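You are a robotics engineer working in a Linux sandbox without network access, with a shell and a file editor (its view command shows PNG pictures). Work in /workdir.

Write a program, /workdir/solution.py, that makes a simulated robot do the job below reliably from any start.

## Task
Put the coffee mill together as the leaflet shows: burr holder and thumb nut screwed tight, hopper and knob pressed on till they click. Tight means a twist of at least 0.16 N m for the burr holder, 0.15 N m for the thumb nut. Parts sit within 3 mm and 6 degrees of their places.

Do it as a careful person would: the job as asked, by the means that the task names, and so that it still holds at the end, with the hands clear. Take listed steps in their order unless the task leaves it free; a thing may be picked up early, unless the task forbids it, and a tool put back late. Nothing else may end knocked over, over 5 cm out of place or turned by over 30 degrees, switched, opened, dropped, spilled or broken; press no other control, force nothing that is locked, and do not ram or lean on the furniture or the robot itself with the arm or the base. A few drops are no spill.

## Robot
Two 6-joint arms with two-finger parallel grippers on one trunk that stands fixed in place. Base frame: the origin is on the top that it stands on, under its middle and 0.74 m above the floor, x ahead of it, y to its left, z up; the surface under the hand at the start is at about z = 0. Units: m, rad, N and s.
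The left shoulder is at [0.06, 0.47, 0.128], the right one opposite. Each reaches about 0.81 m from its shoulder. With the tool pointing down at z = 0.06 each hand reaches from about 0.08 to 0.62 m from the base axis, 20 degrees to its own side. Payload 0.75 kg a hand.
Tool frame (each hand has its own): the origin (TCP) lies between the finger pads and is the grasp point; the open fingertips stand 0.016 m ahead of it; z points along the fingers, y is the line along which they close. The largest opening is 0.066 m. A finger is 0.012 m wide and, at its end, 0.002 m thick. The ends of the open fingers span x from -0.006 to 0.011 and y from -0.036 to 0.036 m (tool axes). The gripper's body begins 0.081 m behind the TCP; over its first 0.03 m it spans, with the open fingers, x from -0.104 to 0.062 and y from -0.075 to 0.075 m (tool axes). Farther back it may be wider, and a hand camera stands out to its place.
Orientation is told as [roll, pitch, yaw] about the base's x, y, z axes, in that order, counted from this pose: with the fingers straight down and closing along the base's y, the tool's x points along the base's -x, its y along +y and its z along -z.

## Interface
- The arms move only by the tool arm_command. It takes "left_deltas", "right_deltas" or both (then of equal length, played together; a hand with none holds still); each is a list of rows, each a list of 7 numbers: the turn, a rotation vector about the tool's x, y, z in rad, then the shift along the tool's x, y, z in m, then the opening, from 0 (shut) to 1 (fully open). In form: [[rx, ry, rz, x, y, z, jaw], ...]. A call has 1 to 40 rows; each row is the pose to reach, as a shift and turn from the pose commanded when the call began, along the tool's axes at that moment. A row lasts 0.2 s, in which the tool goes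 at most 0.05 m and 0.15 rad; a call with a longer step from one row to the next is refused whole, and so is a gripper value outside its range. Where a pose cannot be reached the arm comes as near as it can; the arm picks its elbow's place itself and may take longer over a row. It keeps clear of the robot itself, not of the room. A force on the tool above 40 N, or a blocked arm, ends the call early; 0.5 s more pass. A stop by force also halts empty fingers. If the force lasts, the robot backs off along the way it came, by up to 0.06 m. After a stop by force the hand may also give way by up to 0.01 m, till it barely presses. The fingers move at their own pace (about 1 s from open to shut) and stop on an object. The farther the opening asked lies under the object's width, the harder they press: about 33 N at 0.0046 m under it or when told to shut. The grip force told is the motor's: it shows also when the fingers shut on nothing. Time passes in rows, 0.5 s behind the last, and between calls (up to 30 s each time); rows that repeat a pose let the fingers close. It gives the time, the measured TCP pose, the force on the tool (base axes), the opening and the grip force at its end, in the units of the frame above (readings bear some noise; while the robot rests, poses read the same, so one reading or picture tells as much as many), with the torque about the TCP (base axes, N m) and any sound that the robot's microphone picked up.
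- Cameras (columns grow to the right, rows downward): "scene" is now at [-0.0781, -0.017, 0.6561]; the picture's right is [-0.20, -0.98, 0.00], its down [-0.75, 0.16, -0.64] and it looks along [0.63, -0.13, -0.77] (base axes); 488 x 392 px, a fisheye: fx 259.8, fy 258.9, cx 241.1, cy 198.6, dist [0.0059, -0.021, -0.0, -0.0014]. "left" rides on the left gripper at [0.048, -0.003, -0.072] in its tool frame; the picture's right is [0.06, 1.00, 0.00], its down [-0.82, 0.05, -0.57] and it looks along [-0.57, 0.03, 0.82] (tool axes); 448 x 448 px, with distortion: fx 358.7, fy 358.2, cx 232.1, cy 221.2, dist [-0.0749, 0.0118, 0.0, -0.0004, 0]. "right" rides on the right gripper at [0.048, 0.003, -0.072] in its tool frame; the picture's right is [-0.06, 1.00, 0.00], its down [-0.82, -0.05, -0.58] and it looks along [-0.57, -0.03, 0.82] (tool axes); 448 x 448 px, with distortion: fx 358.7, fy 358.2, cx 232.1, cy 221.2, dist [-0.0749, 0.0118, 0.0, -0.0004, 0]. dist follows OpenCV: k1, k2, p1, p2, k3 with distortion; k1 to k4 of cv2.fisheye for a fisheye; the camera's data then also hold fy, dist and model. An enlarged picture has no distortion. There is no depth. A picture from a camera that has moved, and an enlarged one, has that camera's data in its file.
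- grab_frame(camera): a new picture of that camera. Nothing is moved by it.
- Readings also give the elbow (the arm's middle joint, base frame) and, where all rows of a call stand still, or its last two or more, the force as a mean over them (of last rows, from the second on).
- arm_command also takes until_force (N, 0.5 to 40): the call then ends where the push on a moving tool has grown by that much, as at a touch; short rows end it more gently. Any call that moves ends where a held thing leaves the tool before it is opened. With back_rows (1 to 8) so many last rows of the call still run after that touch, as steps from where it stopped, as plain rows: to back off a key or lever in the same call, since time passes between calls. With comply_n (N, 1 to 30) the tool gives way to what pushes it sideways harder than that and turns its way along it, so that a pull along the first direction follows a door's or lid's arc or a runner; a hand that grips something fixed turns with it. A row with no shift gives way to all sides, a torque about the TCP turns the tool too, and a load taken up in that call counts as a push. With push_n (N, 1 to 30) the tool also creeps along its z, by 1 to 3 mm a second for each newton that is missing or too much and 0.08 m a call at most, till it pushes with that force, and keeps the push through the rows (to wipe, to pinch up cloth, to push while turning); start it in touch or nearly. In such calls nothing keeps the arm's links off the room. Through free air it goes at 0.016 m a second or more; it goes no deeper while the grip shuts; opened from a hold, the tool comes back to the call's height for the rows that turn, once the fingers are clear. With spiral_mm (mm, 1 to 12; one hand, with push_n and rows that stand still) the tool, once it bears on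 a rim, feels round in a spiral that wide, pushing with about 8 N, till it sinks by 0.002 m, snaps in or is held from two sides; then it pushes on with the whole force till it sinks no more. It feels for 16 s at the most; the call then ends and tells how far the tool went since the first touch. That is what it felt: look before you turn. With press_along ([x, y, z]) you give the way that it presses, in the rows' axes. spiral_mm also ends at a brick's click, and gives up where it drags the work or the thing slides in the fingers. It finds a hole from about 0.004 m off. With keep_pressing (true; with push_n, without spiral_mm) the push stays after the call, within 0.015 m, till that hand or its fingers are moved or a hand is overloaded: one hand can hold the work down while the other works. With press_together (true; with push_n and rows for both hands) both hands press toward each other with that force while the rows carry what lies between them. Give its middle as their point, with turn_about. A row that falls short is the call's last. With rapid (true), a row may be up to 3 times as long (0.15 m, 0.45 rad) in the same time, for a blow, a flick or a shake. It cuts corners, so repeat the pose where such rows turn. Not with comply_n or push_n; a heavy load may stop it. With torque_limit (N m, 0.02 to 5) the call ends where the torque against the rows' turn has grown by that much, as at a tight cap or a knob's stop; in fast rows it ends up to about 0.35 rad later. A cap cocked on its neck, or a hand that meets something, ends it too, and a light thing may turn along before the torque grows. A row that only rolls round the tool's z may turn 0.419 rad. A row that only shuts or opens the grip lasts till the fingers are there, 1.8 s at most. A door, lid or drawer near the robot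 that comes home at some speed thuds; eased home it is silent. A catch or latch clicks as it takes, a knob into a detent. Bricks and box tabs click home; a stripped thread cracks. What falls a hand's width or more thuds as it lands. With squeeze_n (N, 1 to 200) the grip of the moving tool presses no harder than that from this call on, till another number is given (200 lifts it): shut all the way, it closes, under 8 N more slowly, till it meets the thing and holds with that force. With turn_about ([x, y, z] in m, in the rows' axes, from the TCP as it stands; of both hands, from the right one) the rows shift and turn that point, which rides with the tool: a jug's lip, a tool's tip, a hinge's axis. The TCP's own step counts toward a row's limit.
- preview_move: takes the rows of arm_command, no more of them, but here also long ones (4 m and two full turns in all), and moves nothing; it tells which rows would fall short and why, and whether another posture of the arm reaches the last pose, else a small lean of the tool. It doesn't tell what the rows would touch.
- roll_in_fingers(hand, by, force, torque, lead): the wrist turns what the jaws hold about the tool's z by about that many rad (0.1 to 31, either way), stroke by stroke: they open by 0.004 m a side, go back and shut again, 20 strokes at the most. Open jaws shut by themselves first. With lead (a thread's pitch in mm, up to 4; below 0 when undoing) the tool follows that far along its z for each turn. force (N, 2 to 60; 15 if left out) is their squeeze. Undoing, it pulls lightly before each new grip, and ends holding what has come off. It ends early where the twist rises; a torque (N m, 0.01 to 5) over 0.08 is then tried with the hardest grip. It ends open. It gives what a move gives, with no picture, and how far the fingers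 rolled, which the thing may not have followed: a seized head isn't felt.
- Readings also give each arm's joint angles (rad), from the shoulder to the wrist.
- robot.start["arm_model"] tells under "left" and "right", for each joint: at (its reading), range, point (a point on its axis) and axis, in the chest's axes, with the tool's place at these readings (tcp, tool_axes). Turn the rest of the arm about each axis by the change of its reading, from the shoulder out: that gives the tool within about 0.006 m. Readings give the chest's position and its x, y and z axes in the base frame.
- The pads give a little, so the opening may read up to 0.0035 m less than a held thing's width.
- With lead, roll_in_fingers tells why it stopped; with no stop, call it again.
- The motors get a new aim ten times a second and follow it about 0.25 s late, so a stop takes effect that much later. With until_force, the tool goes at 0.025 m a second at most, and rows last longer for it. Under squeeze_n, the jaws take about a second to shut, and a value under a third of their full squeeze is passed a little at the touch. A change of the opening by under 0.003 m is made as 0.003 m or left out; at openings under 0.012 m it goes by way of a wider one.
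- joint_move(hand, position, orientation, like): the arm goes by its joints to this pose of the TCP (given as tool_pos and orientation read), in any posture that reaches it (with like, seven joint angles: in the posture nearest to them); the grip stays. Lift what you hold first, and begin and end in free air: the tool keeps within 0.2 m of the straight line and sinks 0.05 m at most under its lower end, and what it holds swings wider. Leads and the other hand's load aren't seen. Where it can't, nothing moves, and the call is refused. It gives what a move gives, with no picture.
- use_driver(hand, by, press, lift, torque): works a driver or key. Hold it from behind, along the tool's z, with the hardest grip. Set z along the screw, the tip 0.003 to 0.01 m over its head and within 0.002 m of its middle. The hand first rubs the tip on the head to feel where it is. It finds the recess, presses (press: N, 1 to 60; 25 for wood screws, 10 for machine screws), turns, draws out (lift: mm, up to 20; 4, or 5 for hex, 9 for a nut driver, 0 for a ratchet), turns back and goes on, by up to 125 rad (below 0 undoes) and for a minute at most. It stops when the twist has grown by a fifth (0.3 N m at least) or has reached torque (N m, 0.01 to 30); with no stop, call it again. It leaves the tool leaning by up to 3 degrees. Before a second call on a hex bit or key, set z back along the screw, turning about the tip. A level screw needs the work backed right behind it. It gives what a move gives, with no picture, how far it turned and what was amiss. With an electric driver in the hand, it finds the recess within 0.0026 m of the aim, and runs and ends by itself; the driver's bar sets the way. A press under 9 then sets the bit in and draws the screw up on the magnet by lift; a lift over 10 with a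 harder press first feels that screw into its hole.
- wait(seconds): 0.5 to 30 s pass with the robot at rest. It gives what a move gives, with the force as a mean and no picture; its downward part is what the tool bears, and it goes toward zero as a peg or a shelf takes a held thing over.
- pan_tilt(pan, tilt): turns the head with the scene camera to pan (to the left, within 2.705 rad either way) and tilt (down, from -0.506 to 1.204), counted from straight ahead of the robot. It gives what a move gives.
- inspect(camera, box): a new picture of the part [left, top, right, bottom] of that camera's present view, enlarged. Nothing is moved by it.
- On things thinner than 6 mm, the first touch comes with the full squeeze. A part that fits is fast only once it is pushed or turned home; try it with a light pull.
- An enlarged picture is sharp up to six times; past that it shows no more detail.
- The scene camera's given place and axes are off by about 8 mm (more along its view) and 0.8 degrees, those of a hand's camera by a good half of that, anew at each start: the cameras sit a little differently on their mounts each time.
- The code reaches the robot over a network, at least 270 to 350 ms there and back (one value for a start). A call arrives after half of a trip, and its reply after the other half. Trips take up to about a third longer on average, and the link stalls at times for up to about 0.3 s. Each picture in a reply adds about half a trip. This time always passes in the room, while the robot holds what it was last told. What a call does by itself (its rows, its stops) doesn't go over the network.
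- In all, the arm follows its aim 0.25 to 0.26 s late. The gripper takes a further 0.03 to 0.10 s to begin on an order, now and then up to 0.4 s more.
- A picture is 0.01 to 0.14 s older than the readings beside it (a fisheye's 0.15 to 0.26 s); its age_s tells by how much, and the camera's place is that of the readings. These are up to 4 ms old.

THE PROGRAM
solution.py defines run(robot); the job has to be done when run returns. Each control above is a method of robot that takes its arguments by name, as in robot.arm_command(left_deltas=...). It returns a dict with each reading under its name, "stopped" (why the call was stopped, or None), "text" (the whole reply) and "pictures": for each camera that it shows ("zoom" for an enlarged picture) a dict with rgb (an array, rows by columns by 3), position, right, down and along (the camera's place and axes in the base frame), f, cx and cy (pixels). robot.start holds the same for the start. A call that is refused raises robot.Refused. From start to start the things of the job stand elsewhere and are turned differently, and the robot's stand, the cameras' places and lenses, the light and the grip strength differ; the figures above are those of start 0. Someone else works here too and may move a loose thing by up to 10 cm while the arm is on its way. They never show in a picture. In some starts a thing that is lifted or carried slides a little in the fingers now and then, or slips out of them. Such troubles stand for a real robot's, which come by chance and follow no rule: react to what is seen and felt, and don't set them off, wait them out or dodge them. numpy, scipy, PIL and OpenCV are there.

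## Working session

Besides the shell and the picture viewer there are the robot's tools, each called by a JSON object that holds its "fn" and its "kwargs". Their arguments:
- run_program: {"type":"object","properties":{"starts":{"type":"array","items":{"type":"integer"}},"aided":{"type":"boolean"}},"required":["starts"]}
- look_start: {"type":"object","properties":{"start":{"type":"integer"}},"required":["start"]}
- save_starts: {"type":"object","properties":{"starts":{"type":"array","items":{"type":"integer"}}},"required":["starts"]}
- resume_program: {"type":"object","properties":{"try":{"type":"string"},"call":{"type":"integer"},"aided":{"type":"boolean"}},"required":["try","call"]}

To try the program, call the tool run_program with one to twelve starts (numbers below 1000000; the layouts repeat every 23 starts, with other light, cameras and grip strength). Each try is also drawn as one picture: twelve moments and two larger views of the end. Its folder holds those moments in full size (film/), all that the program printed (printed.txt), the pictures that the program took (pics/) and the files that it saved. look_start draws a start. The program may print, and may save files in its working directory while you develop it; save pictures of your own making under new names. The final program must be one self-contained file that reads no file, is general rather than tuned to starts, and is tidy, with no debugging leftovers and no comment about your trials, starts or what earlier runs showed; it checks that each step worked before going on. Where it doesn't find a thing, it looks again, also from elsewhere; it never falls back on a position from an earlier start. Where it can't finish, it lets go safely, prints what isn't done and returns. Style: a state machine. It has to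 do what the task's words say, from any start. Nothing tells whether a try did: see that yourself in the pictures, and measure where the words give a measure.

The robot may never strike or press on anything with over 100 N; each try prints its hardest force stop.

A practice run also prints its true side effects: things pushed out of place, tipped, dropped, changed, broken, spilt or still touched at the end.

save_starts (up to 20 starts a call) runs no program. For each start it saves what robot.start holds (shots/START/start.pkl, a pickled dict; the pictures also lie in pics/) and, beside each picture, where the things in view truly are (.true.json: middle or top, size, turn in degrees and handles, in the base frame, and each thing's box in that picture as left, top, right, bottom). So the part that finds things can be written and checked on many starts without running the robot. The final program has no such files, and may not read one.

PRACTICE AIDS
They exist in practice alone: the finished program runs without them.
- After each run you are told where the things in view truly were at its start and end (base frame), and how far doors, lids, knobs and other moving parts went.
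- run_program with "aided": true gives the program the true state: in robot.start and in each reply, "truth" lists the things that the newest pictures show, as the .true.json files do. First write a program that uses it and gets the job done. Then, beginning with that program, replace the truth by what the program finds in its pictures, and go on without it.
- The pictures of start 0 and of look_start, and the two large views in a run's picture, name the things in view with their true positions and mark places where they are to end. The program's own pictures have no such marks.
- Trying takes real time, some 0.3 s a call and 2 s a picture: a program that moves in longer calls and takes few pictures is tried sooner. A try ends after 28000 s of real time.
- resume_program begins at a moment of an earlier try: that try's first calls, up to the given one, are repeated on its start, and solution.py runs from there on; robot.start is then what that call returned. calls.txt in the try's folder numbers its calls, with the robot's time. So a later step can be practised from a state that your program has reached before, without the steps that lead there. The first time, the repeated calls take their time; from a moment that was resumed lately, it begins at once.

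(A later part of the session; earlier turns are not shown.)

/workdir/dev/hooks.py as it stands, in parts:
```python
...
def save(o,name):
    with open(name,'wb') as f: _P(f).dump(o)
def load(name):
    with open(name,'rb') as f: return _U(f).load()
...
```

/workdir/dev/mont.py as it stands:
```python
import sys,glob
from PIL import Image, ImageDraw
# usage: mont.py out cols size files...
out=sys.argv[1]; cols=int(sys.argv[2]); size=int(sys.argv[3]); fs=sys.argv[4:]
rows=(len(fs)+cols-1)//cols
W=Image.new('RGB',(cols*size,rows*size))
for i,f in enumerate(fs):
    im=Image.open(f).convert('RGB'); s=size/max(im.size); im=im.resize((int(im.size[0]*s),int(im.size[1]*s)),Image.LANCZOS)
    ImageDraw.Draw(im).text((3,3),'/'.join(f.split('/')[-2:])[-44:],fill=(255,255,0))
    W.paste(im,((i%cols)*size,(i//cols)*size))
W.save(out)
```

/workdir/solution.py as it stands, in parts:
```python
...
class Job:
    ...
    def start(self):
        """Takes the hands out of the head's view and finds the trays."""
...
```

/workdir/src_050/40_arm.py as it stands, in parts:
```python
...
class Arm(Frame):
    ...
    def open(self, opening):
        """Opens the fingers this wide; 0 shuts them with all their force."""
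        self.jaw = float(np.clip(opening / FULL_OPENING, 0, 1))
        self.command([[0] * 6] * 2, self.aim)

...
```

```bash
cd /workdir && sed -n 450,490p runs/050_start148/calls.txt | cut -c1-260; ls runs/050_start148/pics | grep png | awk -F_ '$1>=455 && $1<=500' | tr '\n' ' '
```

```text
450 950.4 s arm_command
451 950.7 s inspect
452 959.2 s arm_command
453 959.5 s inspect
454 964.9 s inspect
455 965.5 s inspect
456 975.4 s inspect
457 975.9 s inspect
458 976.5 s inspect
459 977.0 s inspect
460 977.5 s inspect
461 978.0 s inspect
462 978.7 s inspect
463 979.2 s inspect
464 1012.0 s arm_command
465 1012.4 s grab_frame
466 1021.2 s arm_command
467 1021.5 s grab_frame
468 1029.4 s arm_command
469 1029.8 s grab_frame
470 1038.3 s arm_command
471 1041.0 s arm_command
472 1041.5 s grab_frame
473 1050.1 s arm_command
474 1050.5 s grab_frame
475 1058.3 s arm_command
476 1058.7 s grab_frame
477 1065.8 s arm_command
478 1067.1 s arm_command
479 1068.4 s arm_command
480 1072.7 s arm_command
481 1073.0 s inspect
482 1080.6 s arm_command
483 1081.0 s inspect
484 1084.9 s inspect
485 1085.4 s inspect
486 1094.5 s inspect
487 1095.0 s inspect
488 1095.6 s inspect
489 1096.1 s inspect
490 1096.7 s inspect
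456_zoom.png 458_left.png 461_left.png 467_zoom.png 470_zoom.png 471_zoom.png 472_zoom.png 473_zoom.png 475_zoom.png 476_zoom.png 477_zoom.png 478_zoom.png 479_zoom.png 480_zoom.png 481_zoom.png 483_left.png 485_left.png 488_left.png 491_right.png 493_right.png 495_right.png 500_zoom.png 
```

View /workdir/runs/050_start148/film.png

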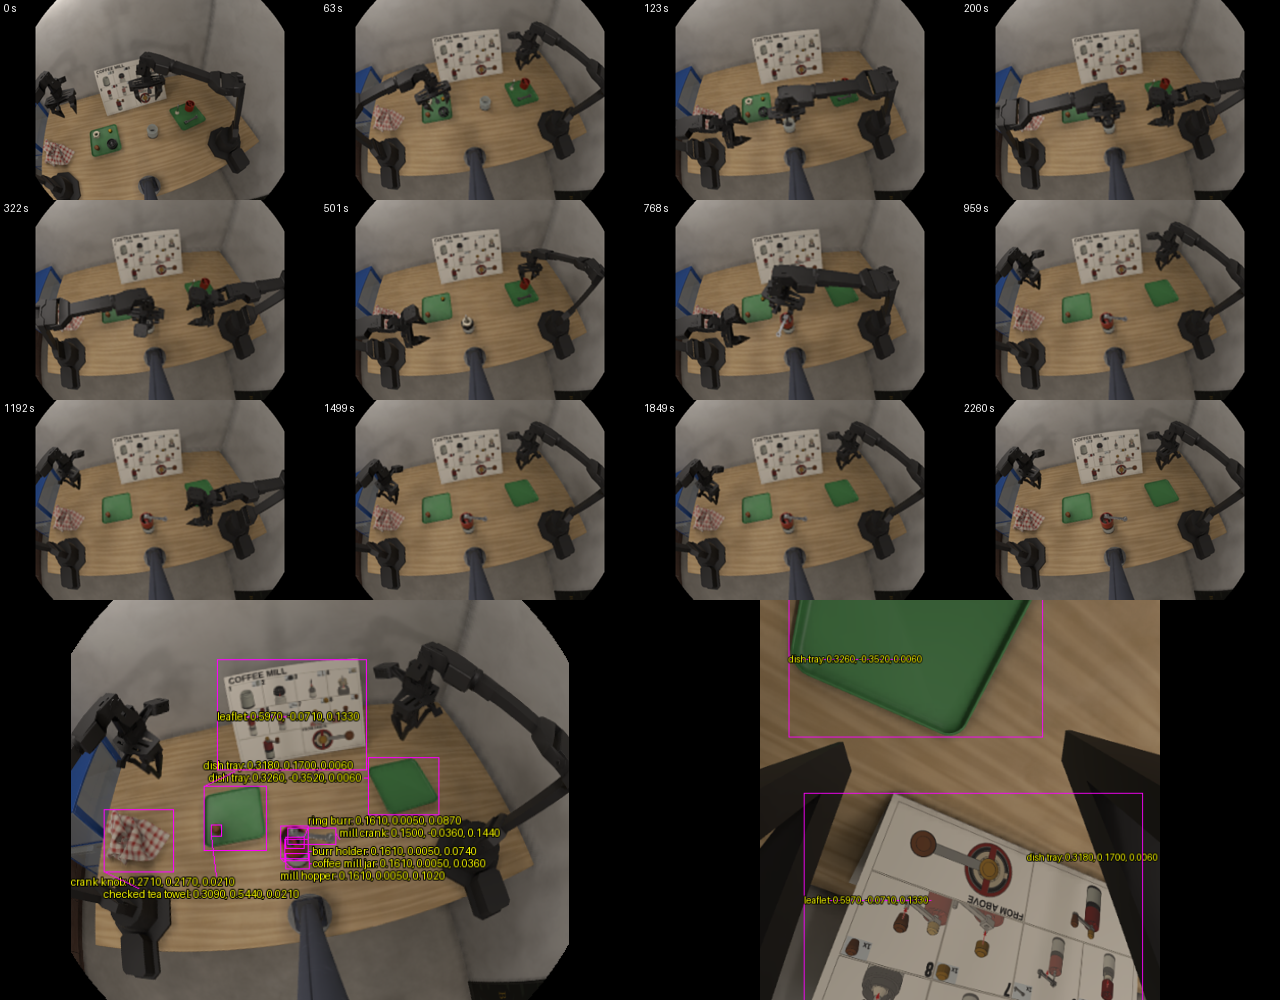

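```bash
cd /workdir && sed -n 395,452p runs/050_start148/calls.txt | cut -c1-200 | tr '\n' ';'; echo; python3 dev/mont.py pics/m148b.png 3 448 runs/050_start148/pics/{458_left,461_left,483_left,485_left,488_left,491_right,493_right,495_right,467_zoom}.png
```

```text
395 788.9 s inspect;396 791.4 s arm_command;397 791.7 s grab_frame;398 793.7 s arm_command;399 795.3 s arm_command;400 799.0 s arm_command;401 800.9 s arm_command;402 802.5 s arm_command;403 805.2 s arm_command;404 805.5 s inspect;405 812.5 s inspect;406 818.0 s arm_command;407 818.5 s grab_frame;408 821.0 s arm_command;409 821.3 s inspect;410 823.7 s arm_command;411 824.1 s grab_frame;412 826.2 s arm_command;413 827.7 s arm_command;414 828.0 s grab_frame;415 830.4 s arm_command;416 833.3 s arm_command;417 834.5 s joint_move;418 837.1 s arm_command;419 838.4 s arm_command;420 838.8 s inspect;421 843.6 s arm_command;422 847.9 s arm_command;423 848.3 s inspect;424 851.8 s inspect;425 852.3 s inspect;426 858.7 s inspect;427 859.2 s inspect;428 859.7 s inspect;429 860.2 s inspect;430 860.8 s inspect;431 861.4 s inspect;432 861.9 s inspect;433 862.4 s inspect;434 888.2 s arm_command;435 888.6 s grab_frame;436 897.2 s arm_command;437 897.6 s grab_frame;438 905.8 s arm_command;439 906.2 s grab_frame;440 914.7 s arm_command;441 917.4 s arm_command;442 917.8 s grab_frame;443 926.2 s arm_command;444 926.6 s grab_frame;445 934.4 s arm_command;446 934.8 s grab_frame;447 943.5 s arm_command;448 944.8 s arm_command;449 946.1 s arm_command;450 950.4 s arm_command;451 950.7 s inspect;452 959.2 s arm_command;
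```

View /workdir/pics/m148b.png

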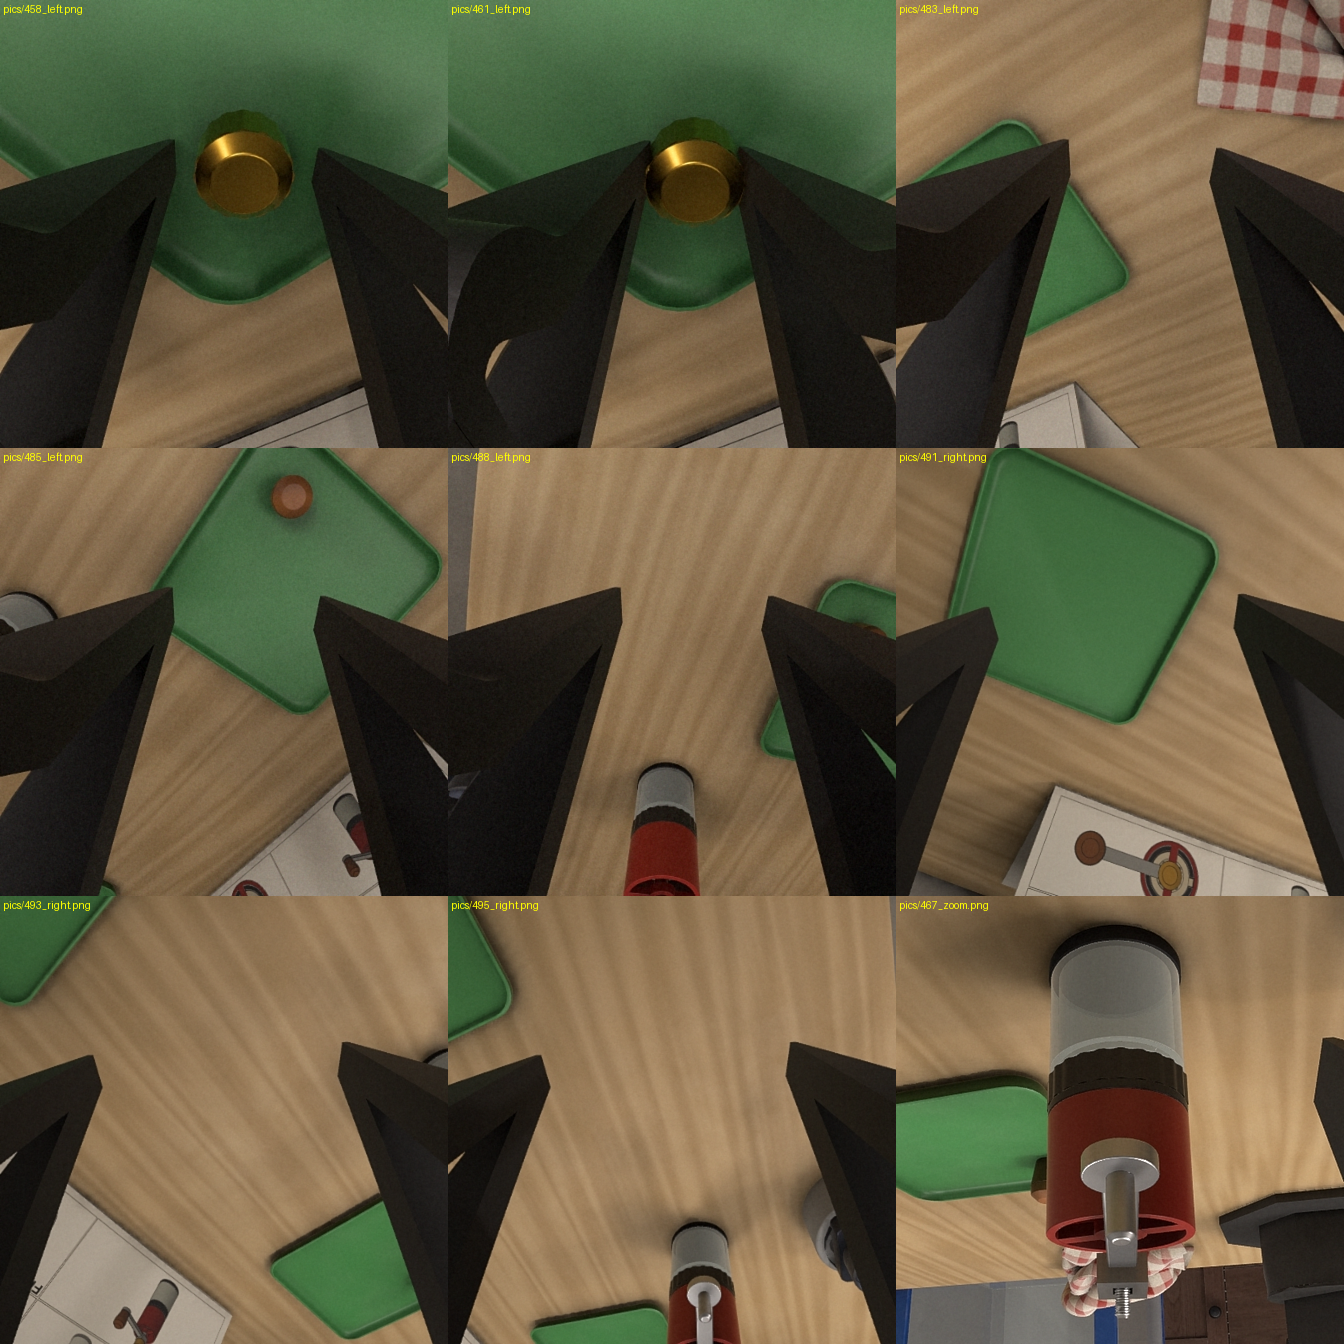

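```bash
cd /workdir && python3 - <<'E'
import json,glob
for f in sorted(glob.glob('runs/050_start148/pics/*.json')):
    n=int(f.split('/')[-1].split('_')[0])
    if 440<=n<=502:
        d=json.load(open(f))
        print(f.split('/')[-1], {k:(d[k]) for k in d if k in('position','along','f','t')})
E
```

```text
441_zoom.json {'position': [0.2059, -0.0161, 0.2465], 'along': [-0.4902, 0.3059, -0.8162], 'f': 488.3}
443_left.json {'position': [0.2051, -0.0178, 0.2256], 'along': [-0.4898, 0.309, -0.8152], 'f': 358.7}
450_zoom.json {'position': [0.106, -0.2447, 0.1921], 'along': [0.2099, 0.9152, -0.3438], 'f': 853.2}
451_zoom.json {'position': [0.174, 0.0548, 0.2661], 'along': [-0.0988, -0.5505, -0.829], 'f': 459.9}
454_left.json {'position': [0.3363, 0.1597, 0.152], 'along': [0.4176, -0.3725, -0.8287], 'f': 358.7}
456_zoom.json {'position': [0.3373, 0.1591, 0.1195], 'along': [0.4184, -0.3766, -0.8266], 'f': 473.0}
458_left.json {'position': [0.3374, 0.1581, 0.0978], 'along': [0.4215, -0.3715, -0.8272], 'f': 358.7}
461_left.json {'position': [0.336, 0.1585, 0.0964], 'along': [0.4202, -0.3705, -0.8284], 'f': 358.7}
467_zoom.json {'position': [0.106, -0.2448, 0.1923], 'along': [0.21, 0.9154, -0.3433], 'f': 663.8}
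470_zoom.json {'position': [-0.0861, -0.0151, 0.6461], 'along': [0.5308, -0.1083, -0.8405], 'f': 1151.3}
471_zoom.json {'position': [-0.0861, -0.0151, 0.6461], 'along': [0.5308, -0.1083, -0.8405], 'f': 1056.8}
472_zoom.json {'position': [-0.0861, -0.0151, 0.6461], 'along': [0.5308, -0.1083, -0.8405], 'f': 1221.3}
473_zoom.json {'position': [-0.0861, -0.0151, 0.6461], 'along': [0.5308, -0.1083, -0.8405], 'f': 1289.9}
475_zoom.json {'position': [-0.0861, -0.0151, 0.6461], 'along': [0.5308, -0.1083, -0.8405], 'f': 942.2}
476_zoom.json {'position': [-0.0861, -0.0151, 0.6461], 'along': [0.5308, -0.1083, -0.8405], 'f': 1143.2}
477_zoom.json {'position': [-0.0861, -0.0151, 0.6461], 'along': [0.5308, -0.1083, -0.8405], 'f': 845.6}
478_zoom.json {'position': [-0.0861, -0.0151, 0.6461], 'along': [0.5308, -0.1083, -0.8405], 'f': 1261.3}
479_zoom.json {'position': [-0.0861, -0.0151, 0.6461], 'along': [0.5308, -0.1083, -0.8405], 'f': 899.2}
480_zoom.json {'position': [-0.0861, -0.0151, 0.6461], 'along': [0.5308, -0.1083, -0.8405], 'f': 893.4}
481_zoom.json {'position': [-0.0861, -0.0151, 0.6461], 'along': [0.5308, -0.1083, -0.8405], 'f': 624.9}
483_left.json {'position': [0.2383, 0.3507, 0.2917], 'along': [0.3522, -0.1788, -0.9186], 'f': 358.7}
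485_left.json {'position': [0.2468, 0.1938, 0.2963], 'along': [0.26, -0.3151, -0.9127], 'f': 358.7}
488_left.json {'position': [0.1025, 0.2748, 0.2954], 'along': [0.1334, -0.3909, -0.9107], 'f': 358.7}
491_right.json {'position': [0.2444, -0.3491, 0.2879], 'along': [0.3699, 0.1795, -0.9116], 'f': 358.7}
493_right.json {'position': [0.2466, -0.1883, 0.2903], 'along': [0.276, 0.3207, -0.9061], 'f': 358.7}
495_right.json {'position': [0.1047, -0.271, 0.2899], 'along': [0.1381, 0.3887, -0.9109], 'f': 358.7}
500_zoom.json {'position': [0.1062, -0.2467, 0.1903], 'along': [0.2021, 0.9136, -0.3526], 'f': 667.5}
```

```bash
cd /workdir && cat > dev/x_lost.py <<'E'
import numpy as np
def show(tag, r):
    t = r.get('truth') or []
    items = t.items() if isinstance(t, dict) else enumerate(t)
    print(tag, r.get('t'), [(k, v) for k, v in items if 'nut' in str(k) + str(v)[:200]])
def run(robot):
    print(robot.start.get('text'))
    show('start', robot.start)
    for i in range(3):
        for cam in ('scene', 'left', 'right'):
            show(cam, robot.grab_frame(camera=cam))
    for pan, tilt in ((0.0, 1.2), (1.0, 1.2), (2.0, 1.2), (-1.0, 1.2), (-2.0, 1.2), (0.0, 0.7)):
        r = robot.pan_tilt(pan=pan, tilt=tilt)
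        show(f'head {pan} {tilt}', robot.grab_frame(camera='scene'))
    for pos, ori in (((0.40, 0.30, 0.25), (0, 0, 0)), ((0.52, 0.32, 0.22), (0, 0, -0.8)),
                     ((0.60, 0.30, 0.15), (0, -0.3, -1.3)), ((0.66, 0.30, 0.20), (0, -0.2, -1.2)),
                     ((0.40, 0.30, 0.25), (0, 0, 0))):
        try:
            robot.joint_move(hand='left', position=list(pos), orientation=list(ori))
            show(f'left {pos}', robot.grab_frame(camera='left'))
        except robot.Refused as e:
            print('refused', pos, e)
E
cp dev/x_lost.py solution.py
```

```text
(no output)
```

{"fn": "resume_program", "kwargs": {"try": "050_start148", "call": 416, "aided": true}}

```text
start 148: the program ran to its end; ended at 865 s after 30 calls; force stops 0; side effects: none; picture: runs/051_start148/film.png
truly, at the start (base frame, m): coffee mill jar middle [0.276, -0.106, 0.036], turned 48.0 degrees; mill spindle middle [0.367, -0.298, 0.045], turned 95.0 degrees; ring burr middle [0.362, 0.214, 0.015], turned 122.0 degrees; mill crank middle [0.284, -0.356, 0.017], turned -81.0 degrees; burr holder middle [0.277, 0.128, 0.019], turned 92.0 degrees; mill hopper middle [0.372, -0.388, 0.029], turned 95.0 degrees; thumb nut middle [0.367, 0.127, 0.013], turned 92.0 degrees; crank knob middle [0.272, 0.218, 0.021], turned 92.0 degrees; dish tray middle [0.318, 0.171, 0.006], turned -88.0 degrees; leaflet middle [0.597, -0.071, 0.133], turned -88.0 degrees; dish tray middle [0.326, -0.352, 0.006], turned -85.0 degrees; checked tea towel middle [0.309, 0.544, 0.021], its own corners [[0.298, 0.549, 0.001], [0.382, 0.611, 0.001], [0.266, 0.634, 0.001], [0.289, 0.378, 0.001]], 29% lying open
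truly, at the end (base frame, m): coffee mill jar middle [0.161, 0.005, 0.036], turned -41.0 degrees; mill spindle middle [0.16, 0.004, 0.118], turned 166.0 degrees; ring burr middle [0.161, 0.005, 0.087], turned 116.0 degrees; mill crank middle [0.15, -0.036, 0.144], turned -104.0 degrees; burr holder middle [0.161, 0.005, 0.074], turned -64.0 degrees; mill hopper middle [0.161, 0.005, 0.102], turned 97.0 degrees; thumb nut middle [0.737, 0.606, 0.012], turned -112.0 degrees; crank knob middle [0.271, 0.217, 0.021], turned 92.0 degrees; dish tray middle [0.318, 0.17, 0.006], turned -88.0 degrees; dish tray middle [0.326, -0.352, 0.006], turned -85.0 degrees; checked tea towel middle [0.309, 0.544, 0.021], its own corners [[0.298, 0.549, 0.001], [0.382, 0.611, 0.001], [0.266, 0.634, 0.001], [0.289, 0.378, 0.001]], 29% lying open; leaflet middle [0.597, -0.071, 0.133], turned -88.0 degrees
 'yaw': -112.0, 'tilt': 88, 'foot_top_z': [-0.005, 0.029]})]
right None [(6, {'name': 'thumb nut', 'centre': [0.737, 0.606, 0.012], 'size': [0.024, 0.024, 0.018], 'yaw': -112.0, 'tilt': 88, 'foot_top_z': [-0.005, 0.029]})]
scene None [(6, {'name': 'thumb nut', 'centre': [0.737, 0.606, 0.012], 'size': [0.024, 0.024, 0.018], 'yaw': -112.0, 'tilt': 88, 'foot_top_z': [-0.005, 0.029]})]
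left None [(6, {'name': 'thumb nut', 'centre': [0.737, 0.606, 0.012], 'size': [0.024, 0.024, 0.018], 'yaw': -112.0, 'tilt': 88, 'foot_top_z': [-0.005, 0.029]})]
right None [(6, {'name': 'thumb nut', 'centre': [0.737, 0.606, 0.012], 'size': [0.024, 0.024, 0.018], 'yaw': -112.0, 'tilt': 88, 'foot_top_z': [-0.005, 0.029]})]
head 0.0 1.2 None [(6, {'name': 'thumb nut', 'centre': [0.737, 0.606, 0.012], 'size': [0.024, 0.024, 0.018], 'yaw': -112.0, 'tilt': 88, 'foot_top_z': [-0.005, 0.029]})]
head 1.0 1.2 None [(6, {'name': 'thumb nut', 'centre': [0.737, 0.606, 0.012], 'size': [0.024, 0.024, 0.018], 'yaw': -112.0, 'tilt': 88, 'foot_top_z': [-0.005, 0.029]})]
head 2.0 1.2 None [(6, {'name': 'thumb nut', 'centre': [0.737, 0.606, 0.012], 'size': [0.024, 0.024, 0.018], 'yaw': -112.0, 'tilt': 88, 'foot_top_z': [-0.005, 0.029]})]
head -1.0 1.2 None [(6, {'name': 'thumb nut', 'centre': [0.737, 0.606, 0.012], 'size': [0.024, 0.024, 0.018], 'yaw': -112.0, 'tilt': 88, 'foot_top_z': [-0.005, 0.029]})]
head -2.0 1.2 None [(6, {'name': 'thumb nut', 'centre': [0.737, 0.606, 0.012], 'size': [0.024, 0.024, 0.018], 'yaw': -112.0, 'tilt': 88, 'foot_top_z': [-0.005, 0.029]})]
head 0.0 0.7 None [(6, {'name': 'thumb nut', 'centre': [0.737, 0.606, 0.012], 'size': [0.024, 0.024, 0.018], 'yaw': -112.0, 'tilt': 88, 'foot_top_z': [-0.005, 0.029]})]
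left (0.4, 0.3, 0.25) None [(6, {'name': 'thumb nut', 'centre': [0.737, 0.606, 0.012], 'size': [0.024, 0.024, 0.018], 'yaw': -112.0, 'tilt': 88, 'foot_top_z': [-0.005, 0.029]})]
left (0.52, 0.32, 0.22) None [(6, {'name': 'thumb nut', 'centre': [0.737, 0.606, 0.012], 'size': [0.024, 0.024, 0.018], 'yaw': -112.0, 'tilt': 88, 'foot_top_z': [-0.005, 0.029]})]
left (0.6, 0.3, 0.15) None [(6, {'name': 'thumb nut', 'centre': [0.737, 0.606, 0.012], 'size': [0.024, 0.024, 0.018], 'yaw': -112.0, 'tilt': 88, 'foot_top_z': [-0.005, 0.029]})]
refused (0.66, 0.3, 0.2) it found no way there; nothing moved
left (0.4, 0.3, 0.25) None [(6, {'name': 'thumb nut', 'centre': [0.737, 0.606, 0.012], 'size': [0.024, 0.024, 0.018], 'yaw': -112.0, 'tilt': 88, 'foot_top_z': [-0.005, 0.029]})]
```

```bash
cd /workdir && cp final_050.py solution.py && cmp solution.py final_050.py; head -c 2500 runs/051_start148/printed.txt; ls runs/051_start148/pics | grep png | tr '\n' ' '; python3 - <<'E'
import glob, json, numpy as np, cv2
from PIL import Image, ImageDraw
fs = sorted(glob.glob('/workdir/runs/051_start148/pics/*scene.png'))
out = []
for f in fs:
    d = json.load(open(f[:-4] + '.json'))
    R = np.array([d['right'], d['down'], d['along']]); p = R @ (np.array([0.737, 0.606, 0.012]) - d['position'])
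    if p[2] <= 0: continue
    K = np.array([[d['f'], 0, d['cx']], [0, d.get('fy', d['f']), d['cy']], [0, 0, 1.]])
    uv = cv2.fisheye.projectPoints(p.reshape(1, 1, 3), np.zeros(3), np.zeros(3), K, np.array(d['dist'], float))[0].ravel()
    im = Image.open(f).convert('RGB')
    if 0 < uv[0] < im.width and 0 < uv[1] < im.height:
        im = im.resize((im.width * 2, im.height * 2), Image.LANCZOS)
        ImageDraw.Draw(im).ellipse([*(uv * 2 - 22), *(uv * 2 + 22)], outline='yellow')
        out.append(im); print(f, uv)
sheet = Image.new('RGB', (out[0].width * 2, out[0].height))
sheet.paste(out[0], (0, 0)); sheet.paste(out[-1], (out[0].width, 0)); sheet.save('/workdir/pics/m148c.png')
E
```

```text
t: 833.3
left_tool_pos: [0.338, 0.1124, 0.1935]
left_orientation: [0.017, 0.017, -0.668]
left_wrist_force: [1.8, -2.4, 1.7]
left_wrist_torque: [0.13, 0.07, 0.0]
left_grip_width: 0.0
left_gripper_force: 24.9
left_joint angles: [0.916, 0.344, 0.0, 1.216, -0.012, 1.602, 0.246]
left_elbow: [0.156, 0.345, 0.39]
right_tool_pos: [0.124, -0.1663, 0.1621]
right_orientation: [-0.066, -0.604, 1.438]
right_wrist_force: [0.1, 0.4, 0.5]
right_wrist_torque: [0.0, 0.02, -0.03]
right_grip_width: 0.0658
right_gripper_force: 0.1
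right_joint angles: [1.386, -0.487, 0.0, 2.381, -0.061, 0.644, 0.005]
right_elbow: [0.044, -0.556, 0.4211]
left joints allow a turn about the tool's z of: [3.316, -2.793]
chest position: [0.0002, -0.0, 0.128]
chest axes: [[1.0, 0.0, 0.0], [0.0, 1.0, 0.0], [0.0, 0.0, 1.0]]
head pan, tilt: [-0.201, 0.998]
heard: thud
stopped in row 8 (left hand): the held thing left the tool; the commanded pose is now the measured one
start 833.3 [(6, {'name': 'thumb nut', 'centre': [0.605, 0.409, 0.012], 'size': [0.024, 0.024, 0.018], 'yaw': -125.0, 'tilt': 90, 'foot_top_z': [-0.003, 0.027]})]
scene None [(6, {'name': 'thumb nut', 'centre': [0.656, 0.483, 0.012], 'size': [0.024, 0.024, 0.018], 'yaw': -125.0, 'tilt': 90, 'foot_top_z': [-0.005, 0.029]})]
left None [(6, {'name': 'thumb nut', 'centre': [0.723, 0.58, 0.012], 'size': [0.024, 0.024, 0.018], 'yaw': 55.0, 'tilt': 90, 'foot_top_z': [-0.004, 0.028]})]
right None [(6, {'name': 'thumb nut', 'centre': [0.737, 0.606, 0.012], 'size': [0.024, 0.024, 0.018], 'yaw': -112.0, 'tilt': 88, 'foot_top_z': [-0.005, 0.029]})]
scene None [(6, {'name': 'thumb nut', 'centre': [0.737, 0.606, 0.012], 'size': [0.024, 0.024, 0.018], 'yaw': -112.0, 'tilt': 88, 'foot_top_z': [-0.005, 0.029]})]
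left None [(6, {'name': 'thumb nut', 'centre': [0.737, 0.606, 0.012], 'size': [0.024, 0.024, 0.018], 'yaw': -112.0, 'tilt': 88, 'foot_top_z': [-0.005, 0.029]})]
right None [(6, {'name': 'thumb nut', 'centre': [0.737, 0.606, 0.012], 'size': [0.024, 0.024, 0.018], 'yaw': -112.0, 'tilt': 88, 'foot_top_z': [-0.005, 0.029]})]
scene None [(6, {'name': 'thumb nut', 'centre': [0.737, 0.606, 0.012], 'size': [0.024, 0.024, 0.018], 'yaw': -112.0, 'tilt': 88, 'foot_top_z': [-0.005, 0.029]})]
left None [(6, {'name': 'thumb nut', 'centre': [0.737, 0.606, 0.012], 'size': [0.024, 0.024, 0.018], 'yaw': -112.0, 'tilt': 88, 'foot_top_z': [-0.005, 0.029]})]
right None [(6, {'name': 'thumb nut', 'centre': [0.737, 0.606, 0.012], 'size': [0.024, 0.024, 0.018], 'yaw': -1465_scene.png 466_left.png 467_right.png 468_scene.png 469_left.png 470_right.png 471_scene.png 472_left.png 473_right.png 475_scene.png 477_scene.png 479_scene.png 481_scene.png 483_scene.png 485_scene.png 487_left.png 489_left.png 491_left.png 494_left.png /workdir/runs/051_start148/pics/465_scene.png [ 60.02895675 144.91558   ]
/workdir/runs/051_start148/pics/468_scene.png [ 60.02895675 144.91558   ]
/workdir/runs/051_start148/pics/471_scene.png [ 60.02895675 144.91558   ]
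/workdir/runs/051_start148/pics/475_scene.png [98.1340128 67.4234024]
/workdir/runs/051_start148/pics/477_scene.png [341.54452934  47.28364306]
/workdir/runs/051_start148/pics/485_scene.png [103.92642643 195.23658694]
```

View /workdir/pics/m148c.png

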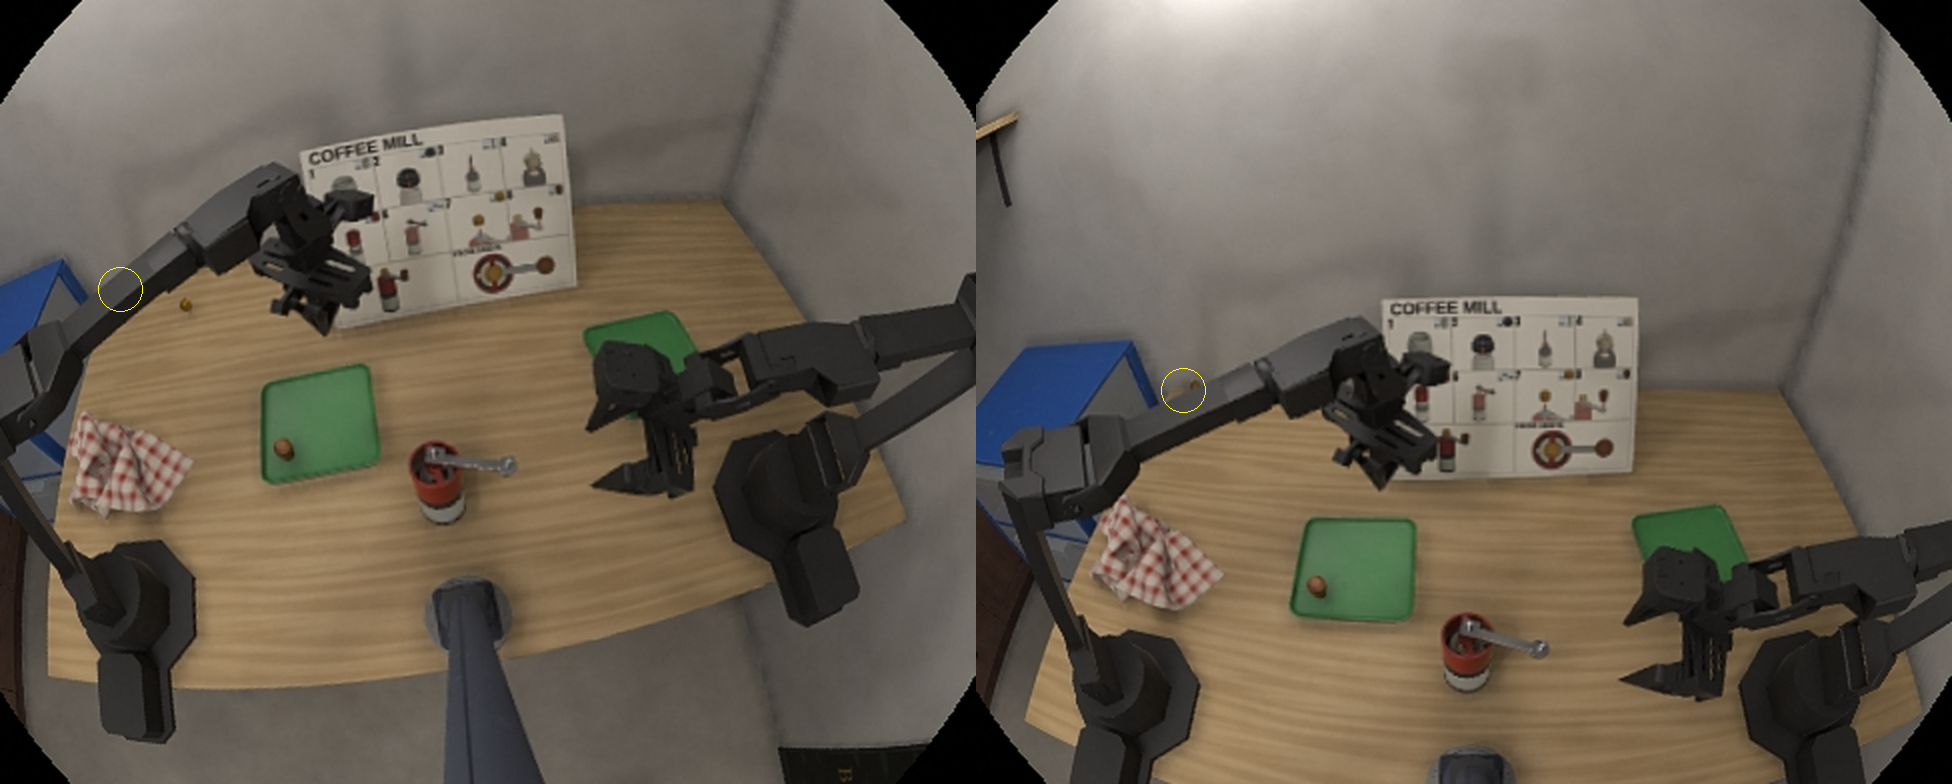

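```bash
cd /workdir && for d in runs/050_start*; do cmp -s solution.py $d/solution.py && s=same || s=DIFFERENT; echo "$d $s | $(sort $d/printed.txt | uniq -c | tr -s ' ' | tr '\n' ';')"; done
```

```text
runs/050_start145 same |  1 The mill is put together.; 1 pick: the crank is not under the right hand;
runs/050_start146 same |  1 The mill is put together.;
runs/050_start147 same |  1 The mill is put together.;
runs/050_start148 same |  1 Not done: nut, knob; 1 insert: the nut has left the left hand; 12 search: the nut is nowhere to be seen;
runs/050_start149 same |  1 The mill is put together.;
runs/050_start150 same |  1 The mill is put together.;
runs/050_start151 same |  1 The mill is put together.;
runs/050_start152 same |  1 The mill is put together.;
runs/050_start153 same |  1 The mill is put together.;
runs/050_start154 same |  1 The mill is put together.;
runs/050_start155 same |  1 The mill is put together.; 1 pick: the crank is not under the right hand;
runs/050_start156 same |  1 The mill is put together.;
```

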